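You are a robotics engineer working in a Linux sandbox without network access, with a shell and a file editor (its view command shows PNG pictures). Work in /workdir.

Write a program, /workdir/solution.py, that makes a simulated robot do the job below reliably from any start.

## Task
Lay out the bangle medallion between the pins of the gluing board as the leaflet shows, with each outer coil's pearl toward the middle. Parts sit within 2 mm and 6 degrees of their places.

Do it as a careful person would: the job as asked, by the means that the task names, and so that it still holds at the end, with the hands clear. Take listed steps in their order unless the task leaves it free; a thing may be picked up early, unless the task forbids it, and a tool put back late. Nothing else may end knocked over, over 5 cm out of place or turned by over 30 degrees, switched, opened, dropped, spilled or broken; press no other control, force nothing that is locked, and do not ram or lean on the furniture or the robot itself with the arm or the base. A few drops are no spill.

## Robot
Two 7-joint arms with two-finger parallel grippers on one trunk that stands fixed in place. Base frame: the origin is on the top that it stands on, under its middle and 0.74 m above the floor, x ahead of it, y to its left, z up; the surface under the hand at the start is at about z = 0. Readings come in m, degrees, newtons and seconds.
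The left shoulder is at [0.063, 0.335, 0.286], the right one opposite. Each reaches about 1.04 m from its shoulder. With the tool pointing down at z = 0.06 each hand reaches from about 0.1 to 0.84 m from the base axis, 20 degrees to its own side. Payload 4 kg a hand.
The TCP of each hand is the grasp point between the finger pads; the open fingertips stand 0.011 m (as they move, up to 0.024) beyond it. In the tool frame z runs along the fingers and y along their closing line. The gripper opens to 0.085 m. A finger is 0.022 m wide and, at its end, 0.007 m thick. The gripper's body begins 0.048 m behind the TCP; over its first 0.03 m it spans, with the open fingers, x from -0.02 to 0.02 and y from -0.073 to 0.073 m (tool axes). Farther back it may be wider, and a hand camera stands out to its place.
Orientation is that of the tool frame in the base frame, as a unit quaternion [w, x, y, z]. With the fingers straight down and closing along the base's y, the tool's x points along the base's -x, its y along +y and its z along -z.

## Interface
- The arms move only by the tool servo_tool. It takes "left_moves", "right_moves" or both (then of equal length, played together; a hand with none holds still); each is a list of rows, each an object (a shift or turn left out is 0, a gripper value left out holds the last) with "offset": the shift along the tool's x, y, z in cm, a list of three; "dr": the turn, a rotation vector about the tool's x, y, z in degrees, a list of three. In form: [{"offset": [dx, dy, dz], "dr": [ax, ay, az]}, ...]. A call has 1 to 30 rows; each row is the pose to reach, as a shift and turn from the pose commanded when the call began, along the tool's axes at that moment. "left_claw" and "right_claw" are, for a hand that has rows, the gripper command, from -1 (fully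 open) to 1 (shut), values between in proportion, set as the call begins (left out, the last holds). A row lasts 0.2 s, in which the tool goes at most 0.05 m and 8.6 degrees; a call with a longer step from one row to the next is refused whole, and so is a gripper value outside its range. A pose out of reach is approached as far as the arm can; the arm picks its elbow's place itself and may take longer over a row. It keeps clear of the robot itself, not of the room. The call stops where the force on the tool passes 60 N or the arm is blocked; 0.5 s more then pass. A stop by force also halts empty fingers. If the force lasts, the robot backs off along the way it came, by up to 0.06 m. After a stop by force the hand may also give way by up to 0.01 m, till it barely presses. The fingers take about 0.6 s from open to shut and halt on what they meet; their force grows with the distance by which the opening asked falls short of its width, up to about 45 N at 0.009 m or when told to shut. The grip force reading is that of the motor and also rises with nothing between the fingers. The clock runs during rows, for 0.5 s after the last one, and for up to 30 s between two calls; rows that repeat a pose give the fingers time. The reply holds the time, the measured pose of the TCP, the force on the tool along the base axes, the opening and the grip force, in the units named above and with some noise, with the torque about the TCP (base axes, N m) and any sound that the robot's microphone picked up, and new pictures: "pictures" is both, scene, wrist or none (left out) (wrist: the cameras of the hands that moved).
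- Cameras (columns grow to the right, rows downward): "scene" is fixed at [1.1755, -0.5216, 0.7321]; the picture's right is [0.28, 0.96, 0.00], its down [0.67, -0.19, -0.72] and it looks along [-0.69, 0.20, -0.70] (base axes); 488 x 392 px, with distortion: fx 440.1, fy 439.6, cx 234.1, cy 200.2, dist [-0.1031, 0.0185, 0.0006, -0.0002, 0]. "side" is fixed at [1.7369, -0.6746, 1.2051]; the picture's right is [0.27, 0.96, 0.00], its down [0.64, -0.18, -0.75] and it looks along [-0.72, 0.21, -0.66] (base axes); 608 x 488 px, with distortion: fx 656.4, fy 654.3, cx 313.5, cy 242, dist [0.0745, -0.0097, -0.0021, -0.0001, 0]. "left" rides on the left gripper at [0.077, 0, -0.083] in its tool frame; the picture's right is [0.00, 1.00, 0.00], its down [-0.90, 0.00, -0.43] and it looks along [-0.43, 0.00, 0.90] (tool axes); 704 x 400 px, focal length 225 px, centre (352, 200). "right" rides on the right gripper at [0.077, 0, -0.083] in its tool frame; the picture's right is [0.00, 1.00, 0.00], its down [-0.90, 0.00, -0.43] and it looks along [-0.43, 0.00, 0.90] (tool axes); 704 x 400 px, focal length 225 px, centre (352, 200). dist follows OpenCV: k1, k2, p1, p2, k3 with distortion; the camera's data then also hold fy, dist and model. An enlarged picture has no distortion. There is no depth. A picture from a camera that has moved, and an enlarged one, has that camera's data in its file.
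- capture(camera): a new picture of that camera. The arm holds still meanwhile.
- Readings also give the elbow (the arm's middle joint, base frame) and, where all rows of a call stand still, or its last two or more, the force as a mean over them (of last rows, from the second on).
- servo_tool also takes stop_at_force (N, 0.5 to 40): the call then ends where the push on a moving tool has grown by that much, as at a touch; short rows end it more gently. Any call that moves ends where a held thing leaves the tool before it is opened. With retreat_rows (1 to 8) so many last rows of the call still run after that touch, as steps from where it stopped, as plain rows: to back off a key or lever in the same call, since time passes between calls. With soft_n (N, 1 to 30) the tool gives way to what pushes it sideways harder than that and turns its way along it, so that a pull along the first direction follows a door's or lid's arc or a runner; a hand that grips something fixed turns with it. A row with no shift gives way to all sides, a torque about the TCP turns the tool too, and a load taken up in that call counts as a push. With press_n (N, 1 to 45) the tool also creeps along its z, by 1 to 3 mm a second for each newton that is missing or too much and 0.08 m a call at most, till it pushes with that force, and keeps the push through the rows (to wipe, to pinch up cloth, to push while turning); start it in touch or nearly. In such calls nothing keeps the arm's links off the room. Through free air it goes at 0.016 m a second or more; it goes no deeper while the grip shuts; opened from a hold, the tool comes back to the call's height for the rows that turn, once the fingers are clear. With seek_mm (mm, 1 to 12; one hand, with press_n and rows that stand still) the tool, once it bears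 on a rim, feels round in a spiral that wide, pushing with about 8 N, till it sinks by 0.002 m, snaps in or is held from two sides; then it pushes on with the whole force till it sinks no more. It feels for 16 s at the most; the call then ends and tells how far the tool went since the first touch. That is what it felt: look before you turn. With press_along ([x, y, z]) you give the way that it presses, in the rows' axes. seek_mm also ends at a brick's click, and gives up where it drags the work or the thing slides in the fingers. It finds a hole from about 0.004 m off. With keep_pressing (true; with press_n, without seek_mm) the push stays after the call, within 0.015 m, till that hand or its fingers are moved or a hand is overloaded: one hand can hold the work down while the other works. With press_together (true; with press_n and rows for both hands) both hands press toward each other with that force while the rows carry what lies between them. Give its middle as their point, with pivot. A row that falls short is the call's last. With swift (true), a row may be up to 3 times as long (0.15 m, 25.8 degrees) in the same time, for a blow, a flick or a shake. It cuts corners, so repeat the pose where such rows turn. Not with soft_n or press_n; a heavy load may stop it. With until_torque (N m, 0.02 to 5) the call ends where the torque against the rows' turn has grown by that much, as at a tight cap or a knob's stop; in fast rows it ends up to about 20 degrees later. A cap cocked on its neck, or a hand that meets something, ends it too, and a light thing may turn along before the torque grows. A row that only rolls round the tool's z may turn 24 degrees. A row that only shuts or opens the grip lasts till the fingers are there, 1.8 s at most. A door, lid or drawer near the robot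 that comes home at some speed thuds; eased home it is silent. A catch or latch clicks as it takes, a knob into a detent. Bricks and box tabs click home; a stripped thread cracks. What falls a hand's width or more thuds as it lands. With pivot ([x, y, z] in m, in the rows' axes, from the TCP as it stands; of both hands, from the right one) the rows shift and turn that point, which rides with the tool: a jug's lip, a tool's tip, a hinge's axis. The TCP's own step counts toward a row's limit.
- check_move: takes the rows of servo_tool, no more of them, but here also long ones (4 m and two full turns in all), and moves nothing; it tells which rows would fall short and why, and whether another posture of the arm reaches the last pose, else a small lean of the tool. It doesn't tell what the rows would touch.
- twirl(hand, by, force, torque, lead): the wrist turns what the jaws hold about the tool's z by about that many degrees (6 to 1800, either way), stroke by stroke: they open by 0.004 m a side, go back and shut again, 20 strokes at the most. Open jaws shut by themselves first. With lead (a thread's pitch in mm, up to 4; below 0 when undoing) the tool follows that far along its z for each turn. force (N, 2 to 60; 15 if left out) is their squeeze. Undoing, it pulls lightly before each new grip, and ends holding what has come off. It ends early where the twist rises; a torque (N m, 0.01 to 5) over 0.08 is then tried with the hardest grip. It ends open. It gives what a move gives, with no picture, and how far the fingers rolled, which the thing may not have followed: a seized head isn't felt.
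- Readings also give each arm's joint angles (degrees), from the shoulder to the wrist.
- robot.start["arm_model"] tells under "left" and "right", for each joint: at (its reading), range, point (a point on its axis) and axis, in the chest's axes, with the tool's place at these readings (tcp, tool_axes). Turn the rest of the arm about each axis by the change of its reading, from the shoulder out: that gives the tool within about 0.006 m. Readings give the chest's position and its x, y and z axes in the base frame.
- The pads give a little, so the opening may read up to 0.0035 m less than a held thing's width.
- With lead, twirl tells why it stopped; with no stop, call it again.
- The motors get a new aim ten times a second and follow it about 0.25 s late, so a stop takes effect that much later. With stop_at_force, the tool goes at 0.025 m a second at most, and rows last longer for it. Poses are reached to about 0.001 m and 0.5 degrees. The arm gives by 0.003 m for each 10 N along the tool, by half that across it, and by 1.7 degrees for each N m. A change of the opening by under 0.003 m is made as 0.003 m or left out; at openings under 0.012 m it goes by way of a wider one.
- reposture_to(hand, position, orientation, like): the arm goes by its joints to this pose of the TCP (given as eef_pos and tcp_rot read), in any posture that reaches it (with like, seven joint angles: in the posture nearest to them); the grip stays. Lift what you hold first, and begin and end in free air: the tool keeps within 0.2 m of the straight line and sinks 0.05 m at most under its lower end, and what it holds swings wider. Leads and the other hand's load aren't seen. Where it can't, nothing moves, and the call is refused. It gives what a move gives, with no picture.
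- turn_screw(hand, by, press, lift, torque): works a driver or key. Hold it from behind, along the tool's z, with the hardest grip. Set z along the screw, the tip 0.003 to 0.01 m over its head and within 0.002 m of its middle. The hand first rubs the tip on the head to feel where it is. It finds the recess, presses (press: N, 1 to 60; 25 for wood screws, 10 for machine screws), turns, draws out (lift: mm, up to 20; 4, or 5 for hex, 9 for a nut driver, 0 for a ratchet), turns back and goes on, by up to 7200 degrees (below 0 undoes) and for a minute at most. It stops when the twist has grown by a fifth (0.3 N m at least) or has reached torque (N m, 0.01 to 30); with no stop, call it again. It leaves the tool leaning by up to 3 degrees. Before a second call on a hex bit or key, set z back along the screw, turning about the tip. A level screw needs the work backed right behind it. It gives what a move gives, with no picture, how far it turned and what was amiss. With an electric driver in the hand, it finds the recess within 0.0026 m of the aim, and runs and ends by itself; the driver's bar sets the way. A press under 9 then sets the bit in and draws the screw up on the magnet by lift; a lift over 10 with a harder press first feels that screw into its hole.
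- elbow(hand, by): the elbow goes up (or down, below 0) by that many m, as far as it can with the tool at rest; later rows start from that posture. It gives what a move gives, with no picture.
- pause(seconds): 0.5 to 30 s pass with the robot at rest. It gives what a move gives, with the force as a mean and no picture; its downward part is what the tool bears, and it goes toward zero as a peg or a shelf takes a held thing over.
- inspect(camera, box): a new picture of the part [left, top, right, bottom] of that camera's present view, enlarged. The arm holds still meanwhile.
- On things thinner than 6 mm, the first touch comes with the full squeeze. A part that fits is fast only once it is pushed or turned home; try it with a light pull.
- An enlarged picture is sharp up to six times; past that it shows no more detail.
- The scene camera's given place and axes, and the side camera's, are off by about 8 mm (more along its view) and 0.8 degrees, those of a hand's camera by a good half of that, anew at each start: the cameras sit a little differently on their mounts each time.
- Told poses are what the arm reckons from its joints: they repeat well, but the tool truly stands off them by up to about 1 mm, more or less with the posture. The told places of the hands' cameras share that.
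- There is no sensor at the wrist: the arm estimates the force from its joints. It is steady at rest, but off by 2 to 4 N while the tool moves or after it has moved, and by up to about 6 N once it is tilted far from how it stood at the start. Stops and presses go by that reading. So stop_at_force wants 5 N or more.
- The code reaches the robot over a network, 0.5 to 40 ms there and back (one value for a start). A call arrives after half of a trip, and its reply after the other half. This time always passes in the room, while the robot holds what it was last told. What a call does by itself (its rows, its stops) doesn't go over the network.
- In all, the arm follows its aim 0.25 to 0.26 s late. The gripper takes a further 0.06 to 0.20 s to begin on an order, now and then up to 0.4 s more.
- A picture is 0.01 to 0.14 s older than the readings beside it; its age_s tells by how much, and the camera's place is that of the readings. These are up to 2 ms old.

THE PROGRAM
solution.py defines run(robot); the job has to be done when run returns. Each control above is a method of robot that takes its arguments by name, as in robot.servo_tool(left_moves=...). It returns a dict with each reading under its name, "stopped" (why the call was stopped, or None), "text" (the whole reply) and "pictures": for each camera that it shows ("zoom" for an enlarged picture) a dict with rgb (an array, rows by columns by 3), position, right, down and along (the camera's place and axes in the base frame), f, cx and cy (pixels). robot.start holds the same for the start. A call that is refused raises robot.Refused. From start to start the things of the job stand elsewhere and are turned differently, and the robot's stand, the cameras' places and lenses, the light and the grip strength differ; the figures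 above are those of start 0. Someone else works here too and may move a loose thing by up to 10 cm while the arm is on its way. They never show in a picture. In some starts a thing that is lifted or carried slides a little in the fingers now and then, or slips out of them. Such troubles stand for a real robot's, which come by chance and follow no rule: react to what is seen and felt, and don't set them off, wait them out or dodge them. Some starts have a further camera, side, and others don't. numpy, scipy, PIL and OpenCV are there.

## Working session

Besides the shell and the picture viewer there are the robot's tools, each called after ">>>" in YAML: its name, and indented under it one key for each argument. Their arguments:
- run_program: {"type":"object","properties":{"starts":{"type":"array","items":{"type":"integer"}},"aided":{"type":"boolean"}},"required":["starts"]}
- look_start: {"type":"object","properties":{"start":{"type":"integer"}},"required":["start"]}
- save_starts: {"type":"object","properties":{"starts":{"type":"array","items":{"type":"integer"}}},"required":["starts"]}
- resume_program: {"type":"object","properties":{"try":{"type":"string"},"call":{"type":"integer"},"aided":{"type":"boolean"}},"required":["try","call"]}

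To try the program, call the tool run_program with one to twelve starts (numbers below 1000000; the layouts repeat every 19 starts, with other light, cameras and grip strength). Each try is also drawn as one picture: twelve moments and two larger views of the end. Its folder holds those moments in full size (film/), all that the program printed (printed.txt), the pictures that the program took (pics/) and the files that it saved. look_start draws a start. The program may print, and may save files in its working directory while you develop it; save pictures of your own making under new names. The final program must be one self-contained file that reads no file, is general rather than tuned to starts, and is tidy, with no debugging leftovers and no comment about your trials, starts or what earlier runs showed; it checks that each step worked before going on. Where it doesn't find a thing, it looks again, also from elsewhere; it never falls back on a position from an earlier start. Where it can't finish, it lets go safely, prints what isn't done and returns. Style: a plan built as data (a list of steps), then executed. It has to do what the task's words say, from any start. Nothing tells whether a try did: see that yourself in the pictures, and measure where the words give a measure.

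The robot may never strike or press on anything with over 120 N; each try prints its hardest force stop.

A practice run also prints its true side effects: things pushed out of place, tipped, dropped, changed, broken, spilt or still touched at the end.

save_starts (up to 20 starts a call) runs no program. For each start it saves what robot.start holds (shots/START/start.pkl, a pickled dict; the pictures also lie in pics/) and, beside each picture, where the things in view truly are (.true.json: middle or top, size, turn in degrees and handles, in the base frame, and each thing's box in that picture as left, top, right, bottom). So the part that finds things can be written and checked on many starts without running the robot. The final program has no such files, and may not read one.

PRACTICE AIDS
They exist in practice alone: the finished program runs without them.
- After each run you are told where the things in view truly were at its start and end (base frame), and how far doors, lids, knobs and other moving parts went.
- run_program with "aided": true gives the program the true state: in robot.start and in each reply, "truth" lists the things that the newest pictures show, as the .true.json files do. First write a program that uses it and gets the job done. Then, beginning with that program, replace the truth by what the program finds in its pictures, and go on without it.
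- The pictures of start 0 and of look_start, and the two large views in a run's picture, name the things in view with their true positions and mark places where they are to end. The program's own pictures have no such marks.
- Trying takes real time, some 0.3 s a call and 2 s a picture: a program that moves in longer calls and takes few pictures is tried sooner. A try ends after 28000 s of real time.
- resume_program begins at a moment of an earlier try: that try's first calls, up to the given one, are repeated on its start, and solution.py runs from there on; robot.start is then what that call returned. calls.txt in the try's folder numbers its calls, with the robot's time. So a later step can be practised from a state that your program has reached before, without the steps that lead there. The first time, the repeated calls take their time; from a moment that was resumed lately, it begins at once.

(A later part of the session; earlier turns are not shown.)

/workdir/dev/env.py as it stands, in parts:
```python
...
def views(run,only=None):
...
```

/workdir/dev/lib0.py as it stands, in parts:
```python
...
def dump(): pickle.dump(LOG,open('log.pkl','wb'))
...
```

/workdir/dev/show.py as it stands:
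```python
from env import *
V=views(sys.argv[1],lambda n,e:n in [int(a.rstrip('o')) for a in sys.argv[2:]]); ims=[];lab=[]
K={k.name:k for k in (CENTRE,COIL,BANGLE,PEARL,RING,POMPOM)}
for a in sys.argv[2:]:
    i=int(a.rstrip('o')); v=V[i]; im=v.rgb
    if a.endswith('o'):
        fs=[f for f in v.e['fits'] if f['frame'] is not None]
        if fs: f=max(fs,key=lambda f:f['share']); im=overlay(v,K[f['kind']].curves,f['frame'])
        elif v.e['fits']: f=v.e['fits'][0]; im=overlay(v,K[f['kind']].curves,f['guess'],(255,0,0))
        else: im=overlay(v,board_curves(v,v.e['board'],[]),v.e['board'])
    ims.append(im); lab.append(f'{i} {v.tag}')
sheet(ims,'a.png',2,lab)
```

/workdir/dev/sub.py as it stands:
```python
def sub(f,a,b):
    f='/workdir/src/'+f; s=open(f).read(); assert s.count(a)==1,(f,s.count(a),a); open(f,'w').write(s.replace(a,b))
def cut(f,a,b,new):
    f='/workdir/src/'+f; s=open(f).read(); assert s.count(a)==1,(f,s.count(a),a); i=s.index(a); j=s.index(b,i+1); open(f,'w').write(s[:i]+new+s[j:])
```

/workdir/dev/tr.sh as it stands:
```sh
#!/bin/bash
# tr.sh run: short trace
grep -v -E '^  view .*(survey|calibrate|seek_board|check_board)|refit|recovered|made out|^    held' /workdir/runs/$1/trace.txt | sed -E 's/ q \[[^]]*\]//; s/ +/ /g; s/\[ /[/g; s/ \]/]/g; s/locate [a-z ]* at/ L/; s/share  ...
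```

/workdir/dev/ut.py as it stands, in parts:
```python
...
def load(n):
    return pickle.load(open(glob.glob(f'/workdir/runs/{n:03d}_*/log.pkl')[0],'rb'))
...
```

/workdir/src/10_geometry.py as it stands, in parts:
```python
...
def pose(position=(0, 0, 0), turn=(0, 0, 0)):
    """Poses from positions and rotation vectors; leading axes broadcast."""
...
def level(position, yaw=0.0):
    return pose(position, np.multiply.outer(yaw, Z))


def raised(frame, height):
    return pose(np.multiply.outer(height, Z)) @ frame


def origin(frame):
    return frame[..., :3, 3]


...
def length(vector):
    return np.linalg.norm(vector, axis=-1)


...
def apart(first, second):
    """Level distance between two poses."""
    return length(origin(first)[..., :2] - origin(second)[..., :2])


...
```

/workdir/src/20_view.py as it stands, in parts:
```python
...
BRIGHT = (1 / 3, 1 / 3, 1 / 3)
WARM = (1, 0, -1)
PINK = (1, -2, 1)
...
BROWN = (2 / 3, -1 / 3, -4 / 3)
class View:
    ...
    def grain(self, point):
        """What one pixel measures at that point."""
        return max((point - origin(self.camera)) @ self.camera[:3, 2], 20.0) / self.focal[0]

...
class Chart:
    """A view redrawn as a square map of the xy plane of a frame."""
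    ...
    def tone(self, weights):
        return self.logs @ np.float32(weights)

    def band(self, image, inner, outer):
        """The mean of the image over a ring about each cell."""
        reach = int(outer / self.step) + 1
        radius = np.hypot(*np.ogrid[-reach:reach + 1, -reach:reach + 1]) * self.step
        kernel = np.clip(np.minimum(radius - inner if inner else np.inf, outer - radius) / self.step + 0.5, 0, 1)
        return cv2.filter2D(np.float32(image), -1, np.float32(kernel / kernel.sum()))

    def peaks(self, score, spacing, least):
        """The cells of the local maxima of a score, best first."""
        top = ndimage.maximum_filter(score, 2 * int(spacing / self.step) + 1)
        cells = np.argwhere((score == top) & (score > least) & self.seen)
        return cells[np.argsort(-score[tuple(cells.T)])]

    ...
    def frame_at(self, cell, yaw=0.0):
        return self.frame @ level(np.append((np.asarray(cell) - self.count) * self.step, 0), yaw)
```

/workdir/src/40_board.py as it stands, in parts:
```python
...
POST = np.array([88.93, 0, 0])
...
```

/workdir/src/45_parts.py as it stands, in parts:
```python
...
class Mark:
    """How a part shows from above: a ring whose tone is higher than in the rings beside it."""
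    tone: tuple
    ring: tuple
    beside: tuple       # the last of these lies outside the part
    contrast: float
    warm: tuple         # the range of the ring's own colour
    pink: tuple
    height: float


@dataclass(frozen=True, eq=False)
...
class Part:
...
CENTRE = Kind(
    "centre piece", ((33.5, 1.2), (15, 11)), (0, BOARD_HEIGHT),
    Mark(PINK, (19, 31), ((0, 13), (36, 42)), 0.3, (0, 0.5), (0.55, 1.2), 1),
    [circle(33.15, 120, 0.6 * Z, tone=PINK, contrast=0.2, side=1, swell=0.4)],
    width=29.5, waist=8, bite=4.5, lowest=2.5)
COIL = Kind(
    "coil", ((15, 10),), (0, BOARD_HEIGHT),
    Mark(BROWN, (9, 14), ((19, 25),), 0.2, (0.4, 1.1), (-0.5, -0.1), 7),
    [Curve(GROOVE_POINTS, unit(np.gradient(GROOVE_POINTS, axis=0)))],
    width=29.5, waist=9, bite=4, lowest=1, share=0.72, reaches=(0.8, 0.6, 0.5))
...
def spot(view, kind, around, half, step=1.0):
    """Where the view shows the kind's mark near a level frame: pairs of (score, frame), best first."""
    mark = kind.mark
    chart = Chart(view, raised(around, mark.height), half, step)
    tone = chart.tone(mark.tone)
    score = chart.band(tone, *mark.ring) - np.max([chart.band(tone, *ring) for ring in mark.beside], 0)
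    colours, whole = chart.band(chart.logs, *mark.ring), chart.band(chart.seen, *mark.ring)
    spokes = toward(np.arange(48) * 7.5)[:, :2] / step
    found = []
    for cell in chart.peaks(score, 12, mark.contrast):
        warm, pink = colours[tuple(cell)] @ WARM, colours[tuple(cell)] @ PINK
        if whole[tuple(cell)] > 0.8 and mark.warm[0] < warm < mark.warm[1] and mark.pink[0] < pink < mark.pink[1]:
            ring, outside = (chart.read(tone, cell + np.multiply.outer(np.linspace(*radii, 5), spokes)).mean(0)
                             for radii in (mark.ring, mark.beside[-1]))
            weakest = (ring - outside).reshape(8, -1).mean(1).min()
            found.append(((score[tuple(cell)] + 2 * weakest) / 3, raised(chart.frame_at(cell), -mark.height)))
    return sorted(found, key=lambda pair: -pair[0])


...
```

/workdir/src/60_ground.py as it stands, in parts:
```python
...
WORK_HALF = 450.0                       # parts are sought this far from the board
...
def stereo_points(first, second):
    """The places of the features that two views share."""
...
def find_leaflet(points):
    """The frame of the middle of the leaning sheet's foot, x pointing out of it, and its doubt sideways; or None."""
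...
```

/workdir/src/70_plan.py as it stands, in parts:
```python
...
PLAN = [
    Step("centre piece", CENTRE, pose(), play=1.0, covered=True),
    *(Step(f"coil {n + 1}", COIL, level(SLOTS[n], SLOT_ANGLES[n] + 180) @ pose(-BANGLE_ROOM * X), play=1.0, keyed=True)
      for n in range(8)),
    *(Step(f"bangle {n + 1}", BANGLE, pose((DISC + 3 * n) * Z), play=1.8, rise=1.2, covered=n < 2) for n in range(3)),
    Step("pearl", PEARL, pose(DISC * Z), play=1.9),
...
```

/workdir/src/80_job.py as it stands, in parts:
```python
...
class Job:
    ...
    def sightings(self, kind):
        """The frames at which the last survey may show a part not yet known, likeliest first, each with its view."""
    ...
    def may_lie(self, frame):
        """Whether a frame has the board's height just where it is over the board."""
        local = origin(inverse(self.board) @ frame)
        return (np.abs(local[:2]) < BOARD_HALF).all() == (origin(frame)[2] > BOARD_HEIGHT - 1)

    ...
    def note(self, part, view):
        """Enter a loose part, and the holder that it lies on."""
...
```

```bash
cd /workdir; grep -h "seated coil.*False" runs/029_*/trace.txt; echo; for r in 020 021 029; do echo $r $(cat runs/${r}_*/printed.txt | grep -c "^coil.*seat yet") $(ls -d runs/${r}_* | wc -l); done; W=160 dev/tr.sh 029_start52 | awk '/== coil 7/{p=1} p{print}' | head -75
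```

```text
  seated coil 6 False [-0.2  0.6  0.4] lean 0.0 yaw 3.7
  seated coil 7 False [-0.1  0.1  0.4] lean 0.0 yaw 3.8
  seated coil 2 False [-1.   0.2  0.3] lean 0.0 yaw -0.0
  seated coil 2 False [-1.1  0.5 -0.2] lean 0.0 yaw 0.2
  seated coil 6 False [ 1.  -0.2  0.1] lean 0.0 yaw 0.8
  seated coil 6 False [ 1.2 -0.2  0.6] lean 0.0 yaw 0.6
  seated coil 7 False [0.  0.4 0.5] lean 0.0 yaw 5.3
  seated coil 7 False [-0.3  0.4  0.3] lean 0.0 yaw 4.2
  seated coil 5 False [-0.3  0.2  0.5] lean 0.0 yaw 4.7
  seated coil 5 False [0.4 0.2 0.4] lean 0.0 yaw 4.2
  seated coil 6 False [-0.2  0.2  0.8] lean 0.0 yaw -4.0
  seated coil 6 False [-0.5  0.4  0.7] lean 0.0 yaw -4.0
  seated coil 8 False [-0.1 -1.1  0.9] lean 0.0 yaw -0.2
  seated coil 1 False [-0.6  0.1  0.6] lean 0.0 yaw 5.2
  seated coil 1 False [-1.1 -0.1  0.5] lean 0.0 yaw 3.7
  seated coil 1 False [-0.9  0.5  0.3] lean 0.0 yaw -0.0
  seated coil 4 False [-1.3  0.   0.7] lean 0.0 yaw 2.5
  seated coil 5 False [1.4 0.  0.7] lean 2.4 yaw -1.3
  seated coil 5 False [1.8 0.1 0.8] lean 2.4 yaw -1.9
  seated coil 6 False [ 1.3 -0.2  0.9] lean 1.8 yaw -0.0
  seated coil 6 False [ 1.7 -0.2  0.8] lean 1.8 yaw -0.5
  seated coil 8 False [ 16.7 -13.7   7.5] lean 24.0 yaw -42.5
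  seated coil 1 False [-0.9 -0.4  0.6] lean 0.0 yaw 0.1
  seated coil 1 False [-0.8 -0.8  0.7] lean 0.0 yaw -1.3
  seated coil 7 False [0.6 1.1 0.9] lean 0.0 yaw -0.3

020 8 12
021 3 8
029 15 8
== coil 7
 view 89 down c294 t287 p[421.6 -635.1 81.7] h170 tw209 lean0 F [-1.3 -0.9 0.6] op 85.0/0
  L [488.3 -649.1 -0.5] yaw -59.0 lean 0.0 moved [-0.1 -1.3 -0.5] -59.0 1.00/124 T d[0.3 -0.1] z-0 dyaw 0.0
 grip p[484.7 -644 28.5] h125 tw161 lean0 op 42.5 held [6.2 0 29] cpu 1.2
 view 90 pick c296 t291 p[484 -644.6 73] h125 tw161 lean0 F [-0.2 -1.7 -0.2] op 42.5/0
  L [487.9 -650.3 -0.1] yaw -57.7 lean 0.0 moved [-0.4 -1.2 0.4] 1.3 1.00/124 T d[-0.1 -1.3] z-0 dyaw 1.3
 lower True err [-0.4 -0.1 0.3] F [-1.8 -2.1 -1.2]
 picked op 28.9/20 [6.4 -0.2 29.3]
 STOPPED stopped in row 10 (right hand): the held thing left the tool; the commanded pose is now the measured one p[458.1 -430.9 77.1] h137 tw151 lean0 goal p[4
!! place the arm stopped short (stopped in row 10 (right hand): the held thing left the tool; the commanded pose is now the measured one)
 view 91 down c306 t303 p[444.4 -408.4 98.2] h140 tw150 lean0 F [0 -1.1 -1.4] op 85.0/0
 view 92 down c308 t304 p[412 -396.7 99.6] h140 tw150 lean0 F [0.1 -1 -1.1] op 85.0/0
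 view 93 down c310 t312 p[425.5 -434.8 99.6] h130 tw146 lean0 F [-0.9 -0.1 -1.6] op 85.0/0
  L [460.9 -488.3 17.6] yaw 44.7 lean 0.0 moved [-8.9 -1.1 -0.4] 44.7 0.83/103 T d[-0.1 -1.3] z-0 dyaw -0.3
  L [460.9 -488.3 17.6] yaw 44.7 lean 0.0 moved [-8.9 -1.1 -0.4] 44.7 0.83/103 T d[-0.1 -1.3] z-0 dyaw -0.3
  L [460.1 -487.4 17.3] yaw 45.4 lean 7.6 moved [-9.7 -0.3 -5.7] 45.4 0.84/104 T d[-0.9 -0.4] z-1 dyaw 0.4
  L [460.9 -491.2 22.5] yaw 73.3 lean 16.7 moved [-8.9 -4 -0.5] 73.3 0.78/97 T d[-0.1 -4.2] z4 dyaw 28.3
  L [461.2 -488.5 18] yaw 44.3 lean 2.0 moved [-8.7 -1.3 -5] 43.8 0.84/104 T d[0.2 -1.5] z-0 dyaw -0.7
  L [461.1 -488.5 17.9] yaw 44.5 lean 1.6 moved [-8.7 -1.3 -5.1] 45.1 0.84/104 T d[0.1 -1.5] z-0 dyaw -0.5
 view 94 down c312 t321 p[440.9 -474.1 100.3] h120 tw140 lean0 F [-1.7 -1.4 -1.4] op 85.0/0
survey cpu 6.8 pe(446,-339,12) co(684,-620,0) co(187,-397,0) ba(214,-382,16) ba(277,-307,16) ba(341,-234,16) ha(369,-364,0) po(326,-530,0) leaflet ([334.0, -633
 view 103 down c327 t350 p[186.1 -394.8 179.4] h110 tw155 lean20 F [-0.7 -1.5 -0.7] op 85.0/0
 view 104 down c329 t360 p[639.9 -567.6 80.2] h130 tw152 lean1 F [-1 -2 -0.6] op 85.0/0
  L [685.2 -623.4 -0.2] yaw 22.2 lean 0.0 moved [1.6 -3.5 -0.2] 22.2 0.99/123 T d[0.2 -1.4] z-0 dyaw 0.2
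 grip p[678.5 -627.3 28.8] h-150 tw235 lean0 op 42.5 held [7.8 0 29] cpu 0.9
 view 105 pick c331 t364 p[677.9 -627.9 72.1] h-150 tw235 lean0 F [0.3 -0.6 -0.8] op 42.5/0
  L [685.7 -623.6 0.5] yaw 23.2 lean 0.0 moved [0.5 -0.2 0.7] 1.0 0.98/122 T d[0.7 -1.6] z1 dyaw 1.2
 lower True err [-0.2 -0 -0] F [-0.7 -1.7 -0.3]
 picked op 29.3/18 [8.1 -0.2 29.4]
 board [497.18 -452.16 16.78] -135.16 0.76/218
 view 107 hold c338 t374 p[455.4 -412.8 78.1] h142 tw153 lean0 F [0.9 -1.6 -0.8] op 29.3/19
  L [461.6 -418.2 48.6] yaw -41.3 lean 0.2 moved [-0.3 -0.6 -0.2] 3.5 0.93/115 T d[0.6 -0.2] z-0 dyaw 2.7 tilt 1
 lower True err [-0.1 -0 0.7] F [-0.2 -2.1 3.8]
 view 108 hold c352 t385 p[456.1 -411.4 47.4] h140 tw151 lean0 F [-0.2 -2.1 3.8] op 29.3/18
  L [461.9 -416.9 17.8] yaw -43.0 lean 0.1 moved [-0.3 0.2 -0.2] 2.3 0.95/118 T d[-0.1 0.1] z-0 dyaw 2.0
 board [497.08 -452.51 17.03] -134.84 0.83/210
 view 110 measure c357 t390 p[456.5 -411.6 71.1] h139 tw150 lean0 F [-0.5 -0.7 -1.4] op 33.1/0
  L [462 -417.6 17.6] yaw -43.9 lean 0.0 moved [-0.3 -0.5 0.8] 1.2 0.98/121 T d[-0 -0.6] z-0 dyaw 1.1
 seated coil 7 True [-0.1 0 0.6] lean 0.0 yaw 0.9
== coil 8
survey cpu 6.6 pe(446,-339,12) co(187,-398,0) ba(213,-383,16) ba(277,-309,16) ba(341,-234,16) ha(370,-364,0) po(327,-530,0) leaflet ([334.0, -633.0, 0.0, 0.0, 0
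 view 119 down c372 t412 p[185.4 -394 179.4] h110 tw155 lean20 F [-1.7 -2.9 -1.1] op 85.0/0
 view 120 down c374 t421 p[185.8 -394.9 179.7] h110 tw154 lean20 F [-0.3 -3.8 -0.2] op 85.0/0
 view 121 down c376 t430 p[437.8 -354.7 98.4] h150 tw153 lean0 F [-0.5 -1.7 -0.7] op 85.0/0
  L [496.9 -403.7 18.1] yaw -90.7 lean 1.3 moved [-0.2 -15 -4.9] -90.7 1.00/124 T d[-0.1 0.3] z0 dyaw 0.3
  L [495.3 -402.8 21.4] yaw -67.6 lean 12.0 moved [-1.8 -14 -1.6] -68.2 0.89/110 T d[-1.7 1.2] z3 dyaw 23.4
  L [496.9 -403.7 18.1] yaw -90.7 lean 0.9 moved [-0.1 -15 -4.9] -90.2 1.00/124 T d[-0.1 0.3] z0 dyaw 0.3
  L [494.8 -402.8 22.2] yaw -67.4 lean 14.9 moved [-2.3 -14.1 -3.8] -69.7 0.88/109 T d[-2.2 1.2] z4 dyaw 23.6
  L [496.3 -404.2 17.8] yaw -90.7 lean 4.9 moved [-0.8 -15.4 -8.2] -90.7 1.00/124 T d[-0.7 -0.2] z-0 dyaw 0.3
 view 122 down c378 t439 p[486.8 -430 99] h140 tw152 lean0 F [1 -0.9 -2.2] op 85.0/0
  L [531.4 -488.8 17.3] yaw 133.7 lean 0.7 moved [-8.2 -16.3 -5.7] 133.7 1.00/124 T d[1.4 -1.8] z-1 dyaw -0.3
  L [528.7 -489.2 25.7] yaw -174.7 lean 26.9 moved [-10.8 -16.7 2.7] -175.2 0.77/95 T d[-1.3 -2.2] z8 dyaw 51.3
  L [547.9 -456.2 20.4] yaw 143.7 lean 14.6 moved [8.3 16.3 -5.6] 141.5 0.73/91 T d[1.9 -4.2] z2 dyaw -38.3
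 view 123 down c380 t449 p[781.6 -618.1 60.8] h130 tw147 lean20 F [-0.9 -3 -0.3] op 85.0/0
 view 124 down c382 t460 p[374.9 -86.5 80.7] h-170 tw152 lean0 F [1.8 -0.2 0.6] op 85.0/0
 view 125 down c384 t470 p[184.9 -397.5 131.4] h150 tw178 lean20 F [0.6 -0.9 0] op 85.0/0
 view 126 down c386 t479 p[323.1 -358.1 80.7] h150 tw155 lean0 F [-0.7 -2.2 -1] op 85.0/0
!! find no loose coil is in sight
 view 127 down c390 t490 p[445.6 -408.2 98.9] h140 tw151 lean0 F [-1.4 -1.6 -1.4] op 85.0/0
survey cpu 6.7 pe(446,-339,12) co(186,-397,0) ba(210,-383,16) ba(274,-309,16) ba(339,-235,16) ha(366,-364,0) po(326,-530,0) leaflet ([334.0, -633.0, 0.0, 0.0, 0
 view 136 down c405 t512 p[184.9 -393.1 179.2] h110 tw154 lean20 F [-1.4 -0.6 -0.1] op 85.0/0
 view 137 down c407 t521 p[185.4 -393.1 178.6] h110 tw154 lean20 F [-1.6 -1.4 0.1] op 85.0/0
 view 138 down c409 t530 p[488.3 -427.9 100.2] h140 tw152 lean0 F [-1.2 -1.7 0.1] op 85.0/0
  L [533.7 -487.6 21.9] yaw 161.0 lean 9.3 moved [-6.5 -14.8 -1.1] 161.0 0.91/113 T d[3.7 -0.6] z4 dyaw 27.0
  L [531.6 -487.8 17.6] yaw 133.1 lean 0.7 moved [-8.7 -15.1 -5.4] 133.1 1.00/124 T d[1.6 -0.8] z-0 dyaw -0.9
  L [529.7 -489 17.9] yaw 133.9 lean 14.7 moved [-10.5 -16.2 -5.1] 133.3 1.00/124 T d[-0.3 -2] z-0 dyaw -0.1
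  L [531.6 -487.9 17.7] yaw 133.4 lean 0.4 moved [-8.6 -15.1 -5.3] 133.9 1.00/124 T d[1.6 -0.9] z-0 dyaw -0.6
  L [528.9 -488.3 22.8] yaw 160.0 lean 23.9 moved [-11.3 -15.5 -3.2] 157.7 0.88/109 T d[-1.1 -1.3] z5 dyaw 26.0
 view 139 down c411 t538 p[437.8 -354.4 99.3] h150 tw153 lean0 F [-1.4 -1.3 -1.2] op 85.0/0
  L [497.2 -403.6 17.8] yaw -90.8 lean 0.0 moved [-0.5 -14.6 -0.2] -90.8 1.00/124 T d[0.2 0.4] z-0 dyaw 0.2
  L [497.2 -403.6 17.8] yaw -90.8 lean 0.0 moved [-0.5 -14.6 -0.2] -90.8 1.00/124 T d[0.2 0.4] z-0 dyaw 0.2
  L [496.6 -404.9 17.7] yaw -89.4 lean 9.3 moved [-1.1 -15.9 -5.3] -89.4 1.00/124 T d[-0.4 -0.9] z-0 dyaw 1.6
  L [497.1 -403.5 17.8] yaw -90.7 lean 0.6 moved [-0.6 -14.5 -5.2] -90.7 1.00/124 T d[0.1 0.5] z-0 dyaw 0.3
  L [495.4 -402.5 21.3] yaw -67.4 lean 12.0 moved [-2.3 -13.5 -1.7] -67.9 0.90/112 T d[-1.6 1.5] z3 dyaw 23.6
  L [497.1 -403.5 17.8] yaw -90.7 lean 0.5 moved [-0.6 -14.5 -5.2] -90.2 1.00/124 T d[0.1 0.5] z-0 dyaw 0.3
```

```bash
cd /workdir/dev; python show.py 029_start52 91 92 127 110; python - <<'E'
import pickle
E=pickle.load(open('/workdir/runs/029_start52/views.pkl','rb'))
for i in (91,92,127):
    print(i,E[i]['centre'],[(t['centre'],t['tilt'],t['foot_top_z']) for t in E[i]['truth'] if 'coil' in t['name'] and t['tilt']>2])
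E
grep -n "coil 8 False" -B8 -A25 ../runs/029_start52/trace.txt | sed -E 's/ q \[[^]]*\]//; s/ +/ /g' | cut -c1-170; grep -n "^  view 91 " -B6 -A3 ../runs/029_start52/trace.txt | cut -c1-400
```

```text
91 [ 496.98721994 -452.14366334   17.02314111] [([0.466, -0.464, 0.03], 24, [0.018, 0.042])]
92 [ 464.55687992 -440.54423085   18.        ] [([0.466, -0.464, 0.03], 24, [0.018, 0.042])]
127 [ 497.07932971 -452.509137     17.02656031] [([0.466, -0.464, 0.03], 24, [0.018, 0.042])]
859- made out None cpu 6.0
860- view 362 look_down_at c825 t1698 p[ 186.7 -393.2 178.4] h110 tw154 lean20 wr293 F [-0.4 -3.1 1.5] op 85.0/0
861- made out None cpu 6.3
862- view 363 look_down_at c827 t1707 p[ 410.9 -426.9 100.2] h140 tw155 lean0 wr385 F [-0.1 -1.6 -0.4] op 85.0/0
863- locate coil at [ 464.3 -465.7 24.8] yaw -17.0 lean 21.7 moved [0.7 5.1 1.8] -16.5 share 0.84/104 TRUTH d[-1.7 -1.7] z7 dyaw 26.0 tilt 24
864- locate coil at [ 464.3 -465.7 24.8] yaw -17.1 lean 21.5 moved [ 0.7 5.1 -1.2] -14.8 share 0.85/106 TRUTH d[-1.7 -1.7] z7 dyaw 25.9 tilt 24
865- locate coil at [ 464.6 -465.9 24.6] yaw -42.4 lean 24.0 moved [ 1. 4.9 -1.4] -40.2 share 0.98/122 TRUTH d[-1.4 -1.9] z7 dyaw 0.6 tilt 24
866- made out [ 464.62 -465.85 24.59 -24.32 3.53 -42.85] cpu 1.5
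867: seated coil 8 False [ 16.7 -13.7 7.5] lean 24.0 yaw -42.5
868- recovered
270-    locate coil at [ 487.9 -650.3   -0.1] yaw -57.7 lean 0.0 moved [-0.4 -1.2  0.4] 1.3 share 1.00/124 TRUTH d[-0.1 -1.3] z-0 dyaw 1.3
271-    lower True err [-0.4 -0.1  0.3] F [-1.8 -2.1 -1.2]
272-    picked op 28.9/20 [ 6.4 -0.2 29.3]
273-    STOPPED stopped in row 10 (right hand): the held thing left the tool; the commanded pose is now the measured one p[ 458.1 -430.9   77.1] h137 tw151 lean0 wr422 goal p[ 456.8 -413.1   77.2] h138 tw149 lean0 wr417 q [-37.  37. -34. 111.  32.  41. -58.] F [-1.8 -0.8  0. ]
274-!! place the arm stopped short (stopped in row 10 (right hand): the held thing left the tool; the commanded pose is now the measured one)
275-  recovered
276:  view 91 look_down_at c306 t303 p[ 444.4 -408.4   98.2] h140 tw150 lean0 wr412 q [-37  34 -36 113  29  43 -57] F [ 0.  -1.1 -1.4] op 85.0/0
277-    refit [ 497.37 -452.38   17.04] -134.86 share 0.85/265
278-  view 92 look_down_at c308 t304 p[ 412.  -396.7   99.6] h140 tw150 lean0 wr380 q [-37  30 -36 119  28  39 -58] F [ 0.1 -1.  -1.1] op 85.0/0
279-    made out None cpu 7.0
```

View /workdir/dev/a.png

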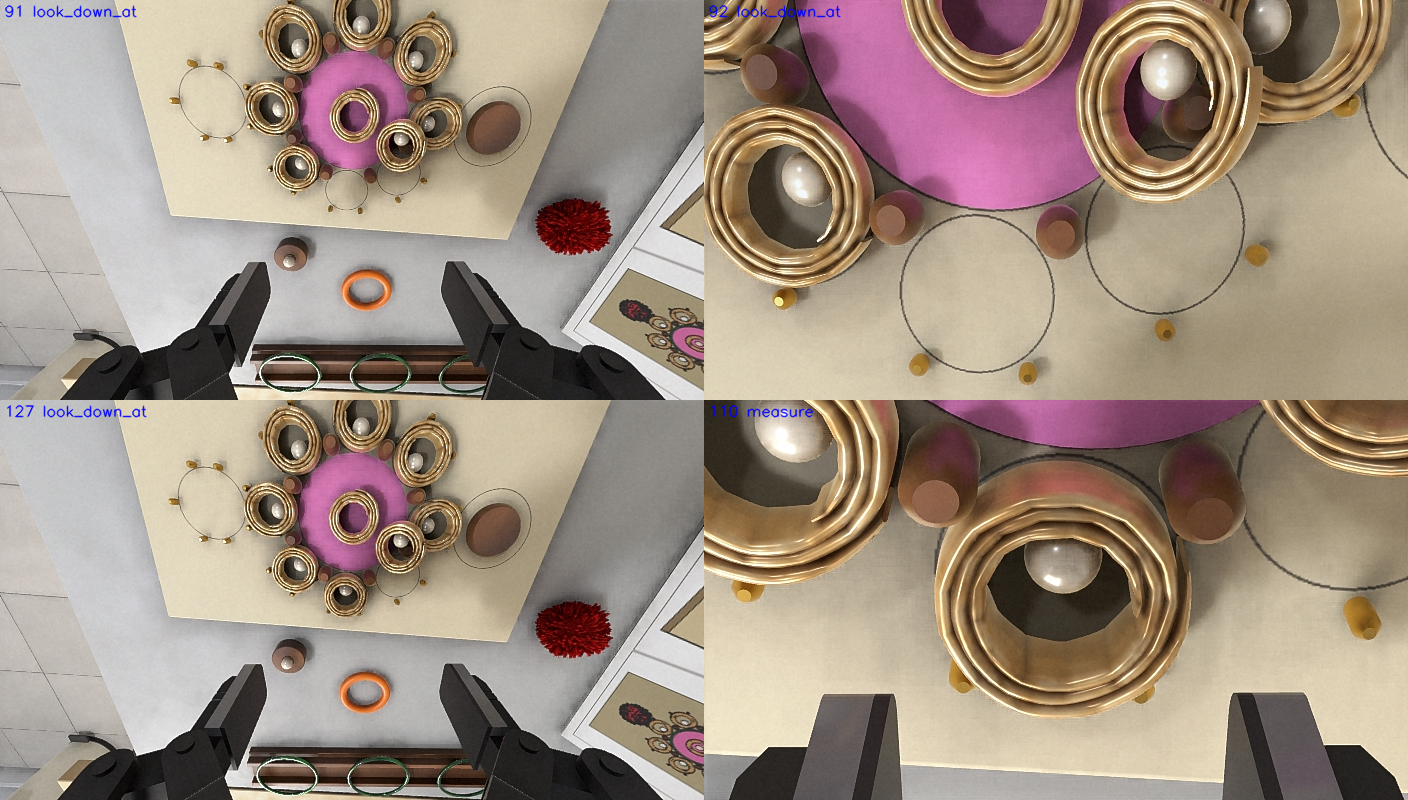

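```bash
cd /workdir/dev; cat t50.py; cat > t64.py <<'E'
from env import *
def roundness(chart,inner,outer):
    b=chart.tone(BRIGHT)
    g=cv2.Sobel(b,-1,0,1)+1j*cv2.Sobel(b,-1,1,0)
    g=g**2/(np.abs(g)**2+(8*0.03*chart.step)**2)
    reach=int(outer/chart.step)+1
    r,c=np.ogrid[-reach:reach+1,-reach:reach+1]; z=(r+1j*c)*chart.step
    k=((np.abs(z)>inner)&(np.abs(z)<outer))*np.exp(2j*np.angle(z)); k/=np.abs(k).sum()
    return sum(cv2.filter2D(np.float32(f(g)),-1,np.float32(f(k))) for f in (np.real,np.imag))
if __name__=='__main__':
  V=views('029_start52',lambda n,e:n in (91,92,127) or (e['tag']=='survey' and 94<n<120))
  ims=[];lab=[]
  for n,v in enumerate(V):
    if v is None: continue
    B=v.e['board']; T=[1000*np.array(t['centre'][:2]) for t in V[91].e['truth']+v.e['truth'] if 'coil' in t['name'] and 'pearl' in t['name']]
    ch=Chart(v,level([*origin(B)[:2],28]),200,0.8); s=roundness(ch,8,16)
    P=ch.peaks(s,10,0.1)[:14]
    print(n,v.tag,'%.2f'%v.grain(origin(B)),' '.join('%.2f%s'%(s[tuple(c)],'F' if length(origin(ch.frame_at(c))[:2]-[466,-464])<8 else 'c' if min(length(origin(ch.frame_at(c))[:2]-t) for t in T)<8 else 'C' if apart(ch.frame_at(c),B)<6 else '?') for c in P))
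E
python t64.py
```

```text
# offline replay of surveys: ranks of true things among the sightings
from env import *
class FA:
    def __init__(s,side): s.shoulder=np.array([63,335 if side=='left' else -335,286.])
NM={'centre piece':'pink centre piece','coil':'pearl coil','bangle':'thin bangle','pearl':'loose pearl','hanging ring':'hanging ring','pompom':'tight pompom'}
for r in sorted(x.split('/')[-1] for x in glob.glob('/workdir/runs/01[68]_*')):
    V=views(r,lambda n,e:e['tag']=='survey' and n<16)
    V=[v for v in V if v]
    s=int(r.split('start')[1])
    j=Job(None); j.arm=FA(V[0].e['side']); j.board=V[0].e['board']
    j.views=[v for v in V if v.e['centre'] is not None][:4]
    wide=[v for v in V if v.e['centre'] is None][:4]
    pts=np.vstack([stereo_points(*wide[:2]),stereo_points(*wide[2:])]); mid=origin(j.board)
    j.leaflet=find_leaflet(pts[length(pts[:,:2]-mid[:2])<WORK_HALF+100])
    T=[(t['name'],1000*np.array(t['centre'])) for v in j.views for t in v.e['truth']]
    out=[]
    for kind in dict.fromkeys(st.kind for st in PLAN):
        n=sum(st.kind is kind for st in PLAN); k=0; txt=''
        for fr,view in j.sightings(kind):
            ok=any(nm==NM[kind.name] and length(c[:2]-origin(fr)[:2])<10 for nm,c in T)
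            txt+='+' if ok else '-'
            if k<n: j.note(Part(kind,fr),view)
            k+=1
            if k>n+3: break
        out.append(kind.name[:4]+' '+txt)
    print(r,' '.join(out))
91 look_down_at 0.63 0.63? 0.54F 0.53C 0.53c 0.45c 0.45c 0.44? 0.43c 0.41? 0.37c 0.36? 0.30c 0.24? 0.23?
92 look_down_at 0.17 0.54F 0.53c 0.32? 0.19? 0.19c 0.15? 0.13? 0.11?
95 survey 1.54 0.50? 0.46? 0.45? 0.43F 0.41c 0.38C 0.38? 0.37c 0.36? 0.33c 0.32c 0.31c 0.29c 0.27?
96 survey 0.87 0.43F 0.42C 0.39c 0.37? 0.37c 0.35c 0.32c 0.32? 0.27? 0.26? 0.25c 0.25c 0.22? 0.22?
97 survey 1.53 0.51? 0.50? 0.49? 0.48F 0.41c 0.40c 0.38c 0.38c 0.36? 0.34? 0.34c 0.34? 0.32C 0.27?
98 survey 0.87 0.45? 0.43c 0.42? 0.41F 0.40? 0.37c 0.35c 0.35c 0.32? 0.30? 0.30? 0.24? 0.22? 0.22c
99 survey 1.53 0.58? 0.48? 0.43F 0.42? 0.37c 0.34c 0.31c 0.31c 0.31c 0.31C 0.29? 0.27c 0.23? 0.22?
100 survey 0.87 0.51? 0.45c 0.42F 0.40? 0.39c 0.39c 0.38c 0.34? 0.30? 0.21? 0.19c 0.17? 0.15? 0.14?
101 survey 1.54 0.56? 0.41? 0.39F 0.39c 0.38c 0.37? 0.35C 0.34c 0.32c 0.32c 0.32c 0.30? 0.27? 0.20?
102 survey 0.87 0.50? 0.47? 0.46c 0.42C 0.41c 0.40F 0.36c 0.36? 0.35c 0.31? 0.28? 0.21? 0.20? 0.19?
111 survey 1.53 0.48? 0.46? 0.45? 0.41F 0.41c 0.41? 0.39c 0.35c 0.34c 0.33C 0.30c 0.29c 0.25? 0.25c
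112 survey 0.87 0.43F 0.43c 0.42c 0.41? 0.40c 0.37c 0.37? 0.32c 0.28? 0.26c 0.25? 0.21? 0.21? 0.20?
113 survey 1.53 0.54? 0.51? 0.51F 0.51? 0.41c 0.41c 0.39c 0.38c 0.37c 0.35? 0.33c 0.33? 0.31C 0.29?
114 survey 0.87 0.49c 0.45F 0.43c 0.43? 0.40? 0.39c 0.36c 0.33c 0.31? 0.27? 0.24? 0.23? 0.23? 0.21?
115 survey 1.53 0.56? 0.47? 0.44F 0.42c 0.40c 0.39? 0.35c 0.35c 0.32c 0.31C 0.31? 0.31c 0.24c 0.23?
116 survey 0.87 0.51? 0.46c 0.44F 0.43c 0.40c 0.39? 0.38c 0.36c 0.35? 0.21? 0.19c 0.16? 0.16? 0.15?
117 survey 1.54 0.53? 0.43F 0.42? 0.41c 0.39c 0.37? 0.36c 0.34C 0.33c 0.32c 0.32c 0.31c 0.28? 0.19?
118 survey 0.87 0.53? 0.49? 0.44c 0.43C 0.43c 0.42c 0.42F 0.38? 0.37c 0.36c 0.25? 0.23? 0.21? 0.19?
127 look_down_at 0.63 0.64? 0.55c 0.52F 0.51C 0.49c 0.49c 0.48c 0.45? 0.43c 0.41? 0.41? 0.40c 0.35c 0.23?
```

```bash
cd /workdir/dev; cat > t65.py <<'E'
from env import *
from t64 import roundness
def cands(v,B,height):
    ch=Chart(v,level([*origin(B)[:2],height+8]),WORK_HALF,1.25); s=roundness(ch,7,16.5)
    col=ch.band(ch.logs,9,14); whole=ch.band(ch.seen,9,14); tone=ch.tone(BROWN); con=ch.band(tone,9,14)-ch.band(tone,19,25)
    hole=ch.band(ch.tone(BRIGHT),9,14)-ch.band(ch.tone(BRIGHT),0,7)
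    for c in ch.peaks(s,12,0.15):
        c=tuple(c)
        if whole[c]>0.8: yield s[c],con[c],col[c]@WARM,col[c]@PINK,hole[c],raised(ch.frame_at(c),-8)
rows=[]
for r,lo,hi in [('029_start52',110,119)]+[(x.split('/')[-1],0,16) for x in sorted(glob.glob('/workdir/runs/02[09]_*'))]:
    V=[v for v in views(r,lambda n,e:e['tag']=='survey' and lo<=n<hi and e['centre'] is not None) if v][:4]
    T=[(t['name'],1000*np.array(t['centre'])) for v in V for t in v.e['truth']]
    j=Job(None); j.board=V[0].e['board']
    for v in V:
        for h in (0,18):
            for c in cands(v,j.board,h):
                if not j.may_lie(c[-1]): continue
                nm,p=min(T+[('post',origin(j.board@pose(POST)))],key=lambda t:length(t[1][:2]-origin(c[-1])[:2]))
                d=length(p[:2]-origin(c[-1])[:2])
                rows.append((nm if d<9 else 'none',r,*c[:-1],*origin(c[-1]),p[2]))
pickle.dump(rows,open('/tmp/rr.pkl','wb'))
for nm in sorted(set(r[0] for r in rows)):
    A=np.array([r[2:7] for r in rows if r[0]==nm]); print(nm,len(A)); print(np.percentile(A,[2,50,98],axis=0).T.round(2).tolist())
    ok=(A[:,2]>0.4)&(A[:,2]<1.1)&(A[:,3]>-0.5)&(A[:,3]<-0.1)
    if ok.any(): print('   colour ok',ok.sum(),np.percentile(A[ok],[2,50,98],axis=0).T.round(2).tolist())
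print([np.round(r[2:7],2) for r in rows if r[0]=='pearl coil' and r[-1]>27])
E
python t65.py
```

```text
gluing board 2
[[0.39, 0.4, 0.4], [0.68, 0.68, 0.68], [0.53, 0.54, 0.55], [0.3, 0.32, 0.34], [-0.22, -0.21, -0.19]]
hanging ring 37
[[0.34, 0.49, 0.54], [-1.22, -1.08, 0.74], [0.13, 0.15, 0.82], [-0.11, -0.03, -0.02], [-0.26, -0.14, -0.1]]
   colour ok 1 [[0.51, 0.51, 0.51], [0.79, 0.79, 0.79], [0.91, 0.91, 0.91], [-0.15, -0.15, -0.15], [-0.44, -0.44, -0.44]]
loose pearl 38
[[0.38, 0.47, 0.51], [0.74, 0.96, 1.11], [0.33, 0.49, 0.62], [-0.01, 0.02, 0.04], [-0.24, -0.18, 0.09]]
none 4383
[[0.15, 0.2, 0.58], [-0.49, 0.02, 1.13], [0.05, 0.26, 1.12], [-0.19, -0.07, 0.8], [-0.36, -0.05, 0.61]]
   colour ok 352 [[0.15, 0.2, 0.31], [-0.11, 0.21, 0.64], [0.4, 0.43, 0.6], [-0.21, -0.16, -0.11], [-0.5, 0.0, 0.37]]
pearl coil 317
[[0.27, 0.35, 0.43], [0.38, 0.68, 1.0], [0.32, 0.56, 0.73], [-0.27, -0.19, -0.12], [-0.25, 0.29, 0.53]]
   colour ok 285 [[0.28, 0.35, 0.43], [0.36, 0.7, 1.01], [0.41, 0.57, 0.73], [-0.27, -0.2, -0.14], [-0.21, 0.31, 0.54]]
pink centre piece 39
[[0.38, 0.41, 0.48], [0.29, 0.44, 0.78], [0.43, 0.5, 0.57], [-0.13, -0.06, 0.49], [-0.25, 0.66, 0.82]]
   colour ok 6 [[0.39, 0.39, 0.42], [0.31, 0.44, 0.53], [0.47, 0.52, 0.57], [-0.13, -0.12, -0.11], [0.55, 0.64, 0.78]]
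post 42
[[0.37, 0.43, 0.46], [1.0, 1.1, 1.15], [0.65, 0.7, 0.74], [-0.02, -0.01, 0.01], [-0.09, -0.07, -0.05]]
thin bangle 2
[[0.23, 0.23, 0.23], [-0.33, -0.27, -0.22], [0.62, 0.63, 0.65], [0.02, 0.02, 0.02], [-0.09, -0.07, -0.05]]
tight pompom 2
[[0.28, 0.33, 0.38], [1.38, 1.46, 1.53], [1.6, 1.6, 1.6], [1.36, 1.37, 1.38], [0.23, 0.27, 0.31]]
[array([ 0.42,  0.1 ,  0.63, -0.23,  0.54]), array([ 0.43,  0.17,  0.62, -0.21,  0.56]), array([ 0.44,  0.2 ,  0.62, -0.2 ,  0.5 ]), array([ 0.39,  0.13,  0.65, -0.24,  0.61])]
```

```bash
cd /workdir/dev; cat > e.py <<'E'
from sub import *
sub('20_view.py','''    def band(self, image, inner, outer):
        """The mean of the image over a ring about each cell."""
        reach = int(outer / self.step) + 1
        radius = np.hypot(*np.ogrid[-reach:reach + 1, -reach:reach + 1]) * self.step
        kernel = np.clip(np.minimum(radius - inner if inner else np.inf, outer - radius) / self.step + 0.5, 0, 1)
        return cv2.filter2D(np.float32(image), -1, np.float32(kernel / kernel.sum()))
''','''    def band(self, image, inner, outer, weight=np.ones_like):
        """The mean of the image over a ring about each cell, weighted by a function of the angle round it."""
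        reach = int(outer / self.step) + 1
        rows, columns = np.ogrid[-reach:reach + 1, -reach:reach + 1]
        radius = np.hypot(rows, columns) * self.step
        kernel = np.clip(np.minimum(radius - inner if inner else np.inf, outer - radius) / self.step + 0.5, 0, 1)
        return cv2.filter2D(np.float32(image), -1, np.float32(kernel * weight(np.arctan2(columns, rows)) / kernel.sum()))

    def roundness(self, inner, outer):
        """How far the lines in a ring about each cell run round that cell; 1 at best."""
        bright = self.tone(BRIGHT)
        slope = (cv2.Sobel(bright, -1, 0, 1) + 1j * cv2.Sobel(bright, -1, 1, 0)) / (8 * self.step)
        lines = slope ** 2 / (np.abs(slope) ** 2 + 0.03 ** 2)
        return (self.band(lines.real, inner, outer, lambda angle: np.cos(2 * angle))
                + self.band(lines.imag, inner, outer, lambda angle: np.sin(2 * angle)))
''')
sub('45_parts.py','''    pink: tuple
    height: float
''','''    pink: tuple
    height: float
    wound: bool = False     # whether lines run round it, which tell it even among its like
''')
sub('45_parts.py','''Mark(BROWN, (9, 14), ((19, 25),), 0.2, (0.4, 1.1), (-0.5, -0.1), 7),''','''Mark(BROWN, (9, 14), ((19, 25),), 0.2, (0.35, 1.1), (-0.5, -0.1), 8, wound=True),''')
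sub('45_parts.py','''    colours, whole = ''','''    if mark.wound:
        score += 8 * (chart.roundness(mark.ring[0] - 2, mark.ring[1] + 2.5) - 0.2)
    colours, whole = ''')
E
python e.py; cat > t50.py <<'E'
# offline replay of surveys: ranks of true things among the sightings
from env import *
class FA:
    def __init__(s,side): s.shoulder=np.array([63,335 if side=='left' else -335,286.])
NM={'centre piece':'pink centre piece','coil':'pearl coil','bangle':'thin bangle','pearl':'loose pearl','hanging ring':'hanging ring','pompom':'tight pompom'}
for r,lo,done in [('029_start52',111,8),('029_start52',95,7),('029_start52',128,8)]+[(x.split('/')[-1],0,0) for x in sorted(glob.glob('/workdir/runs/02[019]_*'))]:
    V=views(r,lambda n,e:e['tag']=='survey' and lo<=n<lo+16)
    V=[v for v in V if v]
    j=Job(None); j.arm=FA(V[0].e['side']); j.board=V[0].e['board']; j.laid=PLAN[:done]
    j.views=[v for v in V if v.e['centre'] is not None][:4]
    wide=[v for v in V if v.e['centre'] is None][:4]
    pts=np.vstack([stereo_points(*wide[:2]),stereo_points(*wide[2:])]); mid=origin(j.board)
    j.leaflet=find_leaflet(pts[length(pts[:,:2]-mid[:2])<WORK_HALF+100])
    T=[(t['name'],1000*np.array(t['centre'])) for v in j.views for t in v.e['truth']]
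    out=[]
    for kind in (CENTRE,COIL):
        n=sum(st.kind is kind and st not in j.laid for st in PLAN); k=0; txt=''
        for fr,view in j.sightings(kind):
            d=min([length(c[:2]-origin(fr)[:2]) for nm,c in T if nm==NM[kind.name]]+[99])
            txt+='%d'%d if d<10 else '-'
            if k<n: j.note(Part(kind,fr),view)
            k+=1
            if k>n+3: break
        out.append(kind.name[:4]+' '+txt)
    print(r,' '.join(out))
E
python t50.py
```

```text
029_start52 cent 0 coil 1----
029_start52 cent 1 coil 10----
029_start52 cent  coil 1----
020_start11 cent 3 coil 22102211----
020_start12 cent 2 coil 26160120----
020_start13 cent 2 coil 11112356----
020_start15 cent 4 coil 41106170----
020_start16 cent 4 coil 01000420---
020_start2 cent 3 coil 11021255----
020_start24 cent 3 coil 12113125----
020_start27 cent 2 coil 10012100----
020_start36 cent 3 coil 10100003----
020_start37 cent 0 coil 12500200----
020_start4 cent 3 coil 31004114----
020_start7 cent 2 coil 01122205----
021_start0 cent 2 coil 10111011----
021_start17 cent 2 coil 01121101----
021_start20 cent 4 coil 32223303----
021_start22 cent 1 coil 10041501----
021_start3 cent 2 coil 10010111----
021_start5 cent 3 coil 11001143----
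021_start6 cent 1 coil 10501114----
021_start9 cent 2 coil 11122227-
029_start0 cent 2 coil 01001111----
029_start22 cent 2 coil 12045010---
029_start41 cent 1 coil 10050502----
029_start43 cent 4 coil 01125321----
029_start46 cent 3 coil 20320120----
029_start48 cent 1 coil 14501210----
029_start52 cent 1 coil 22211341----
029_start56 cent 4 coil 301213-75---
```

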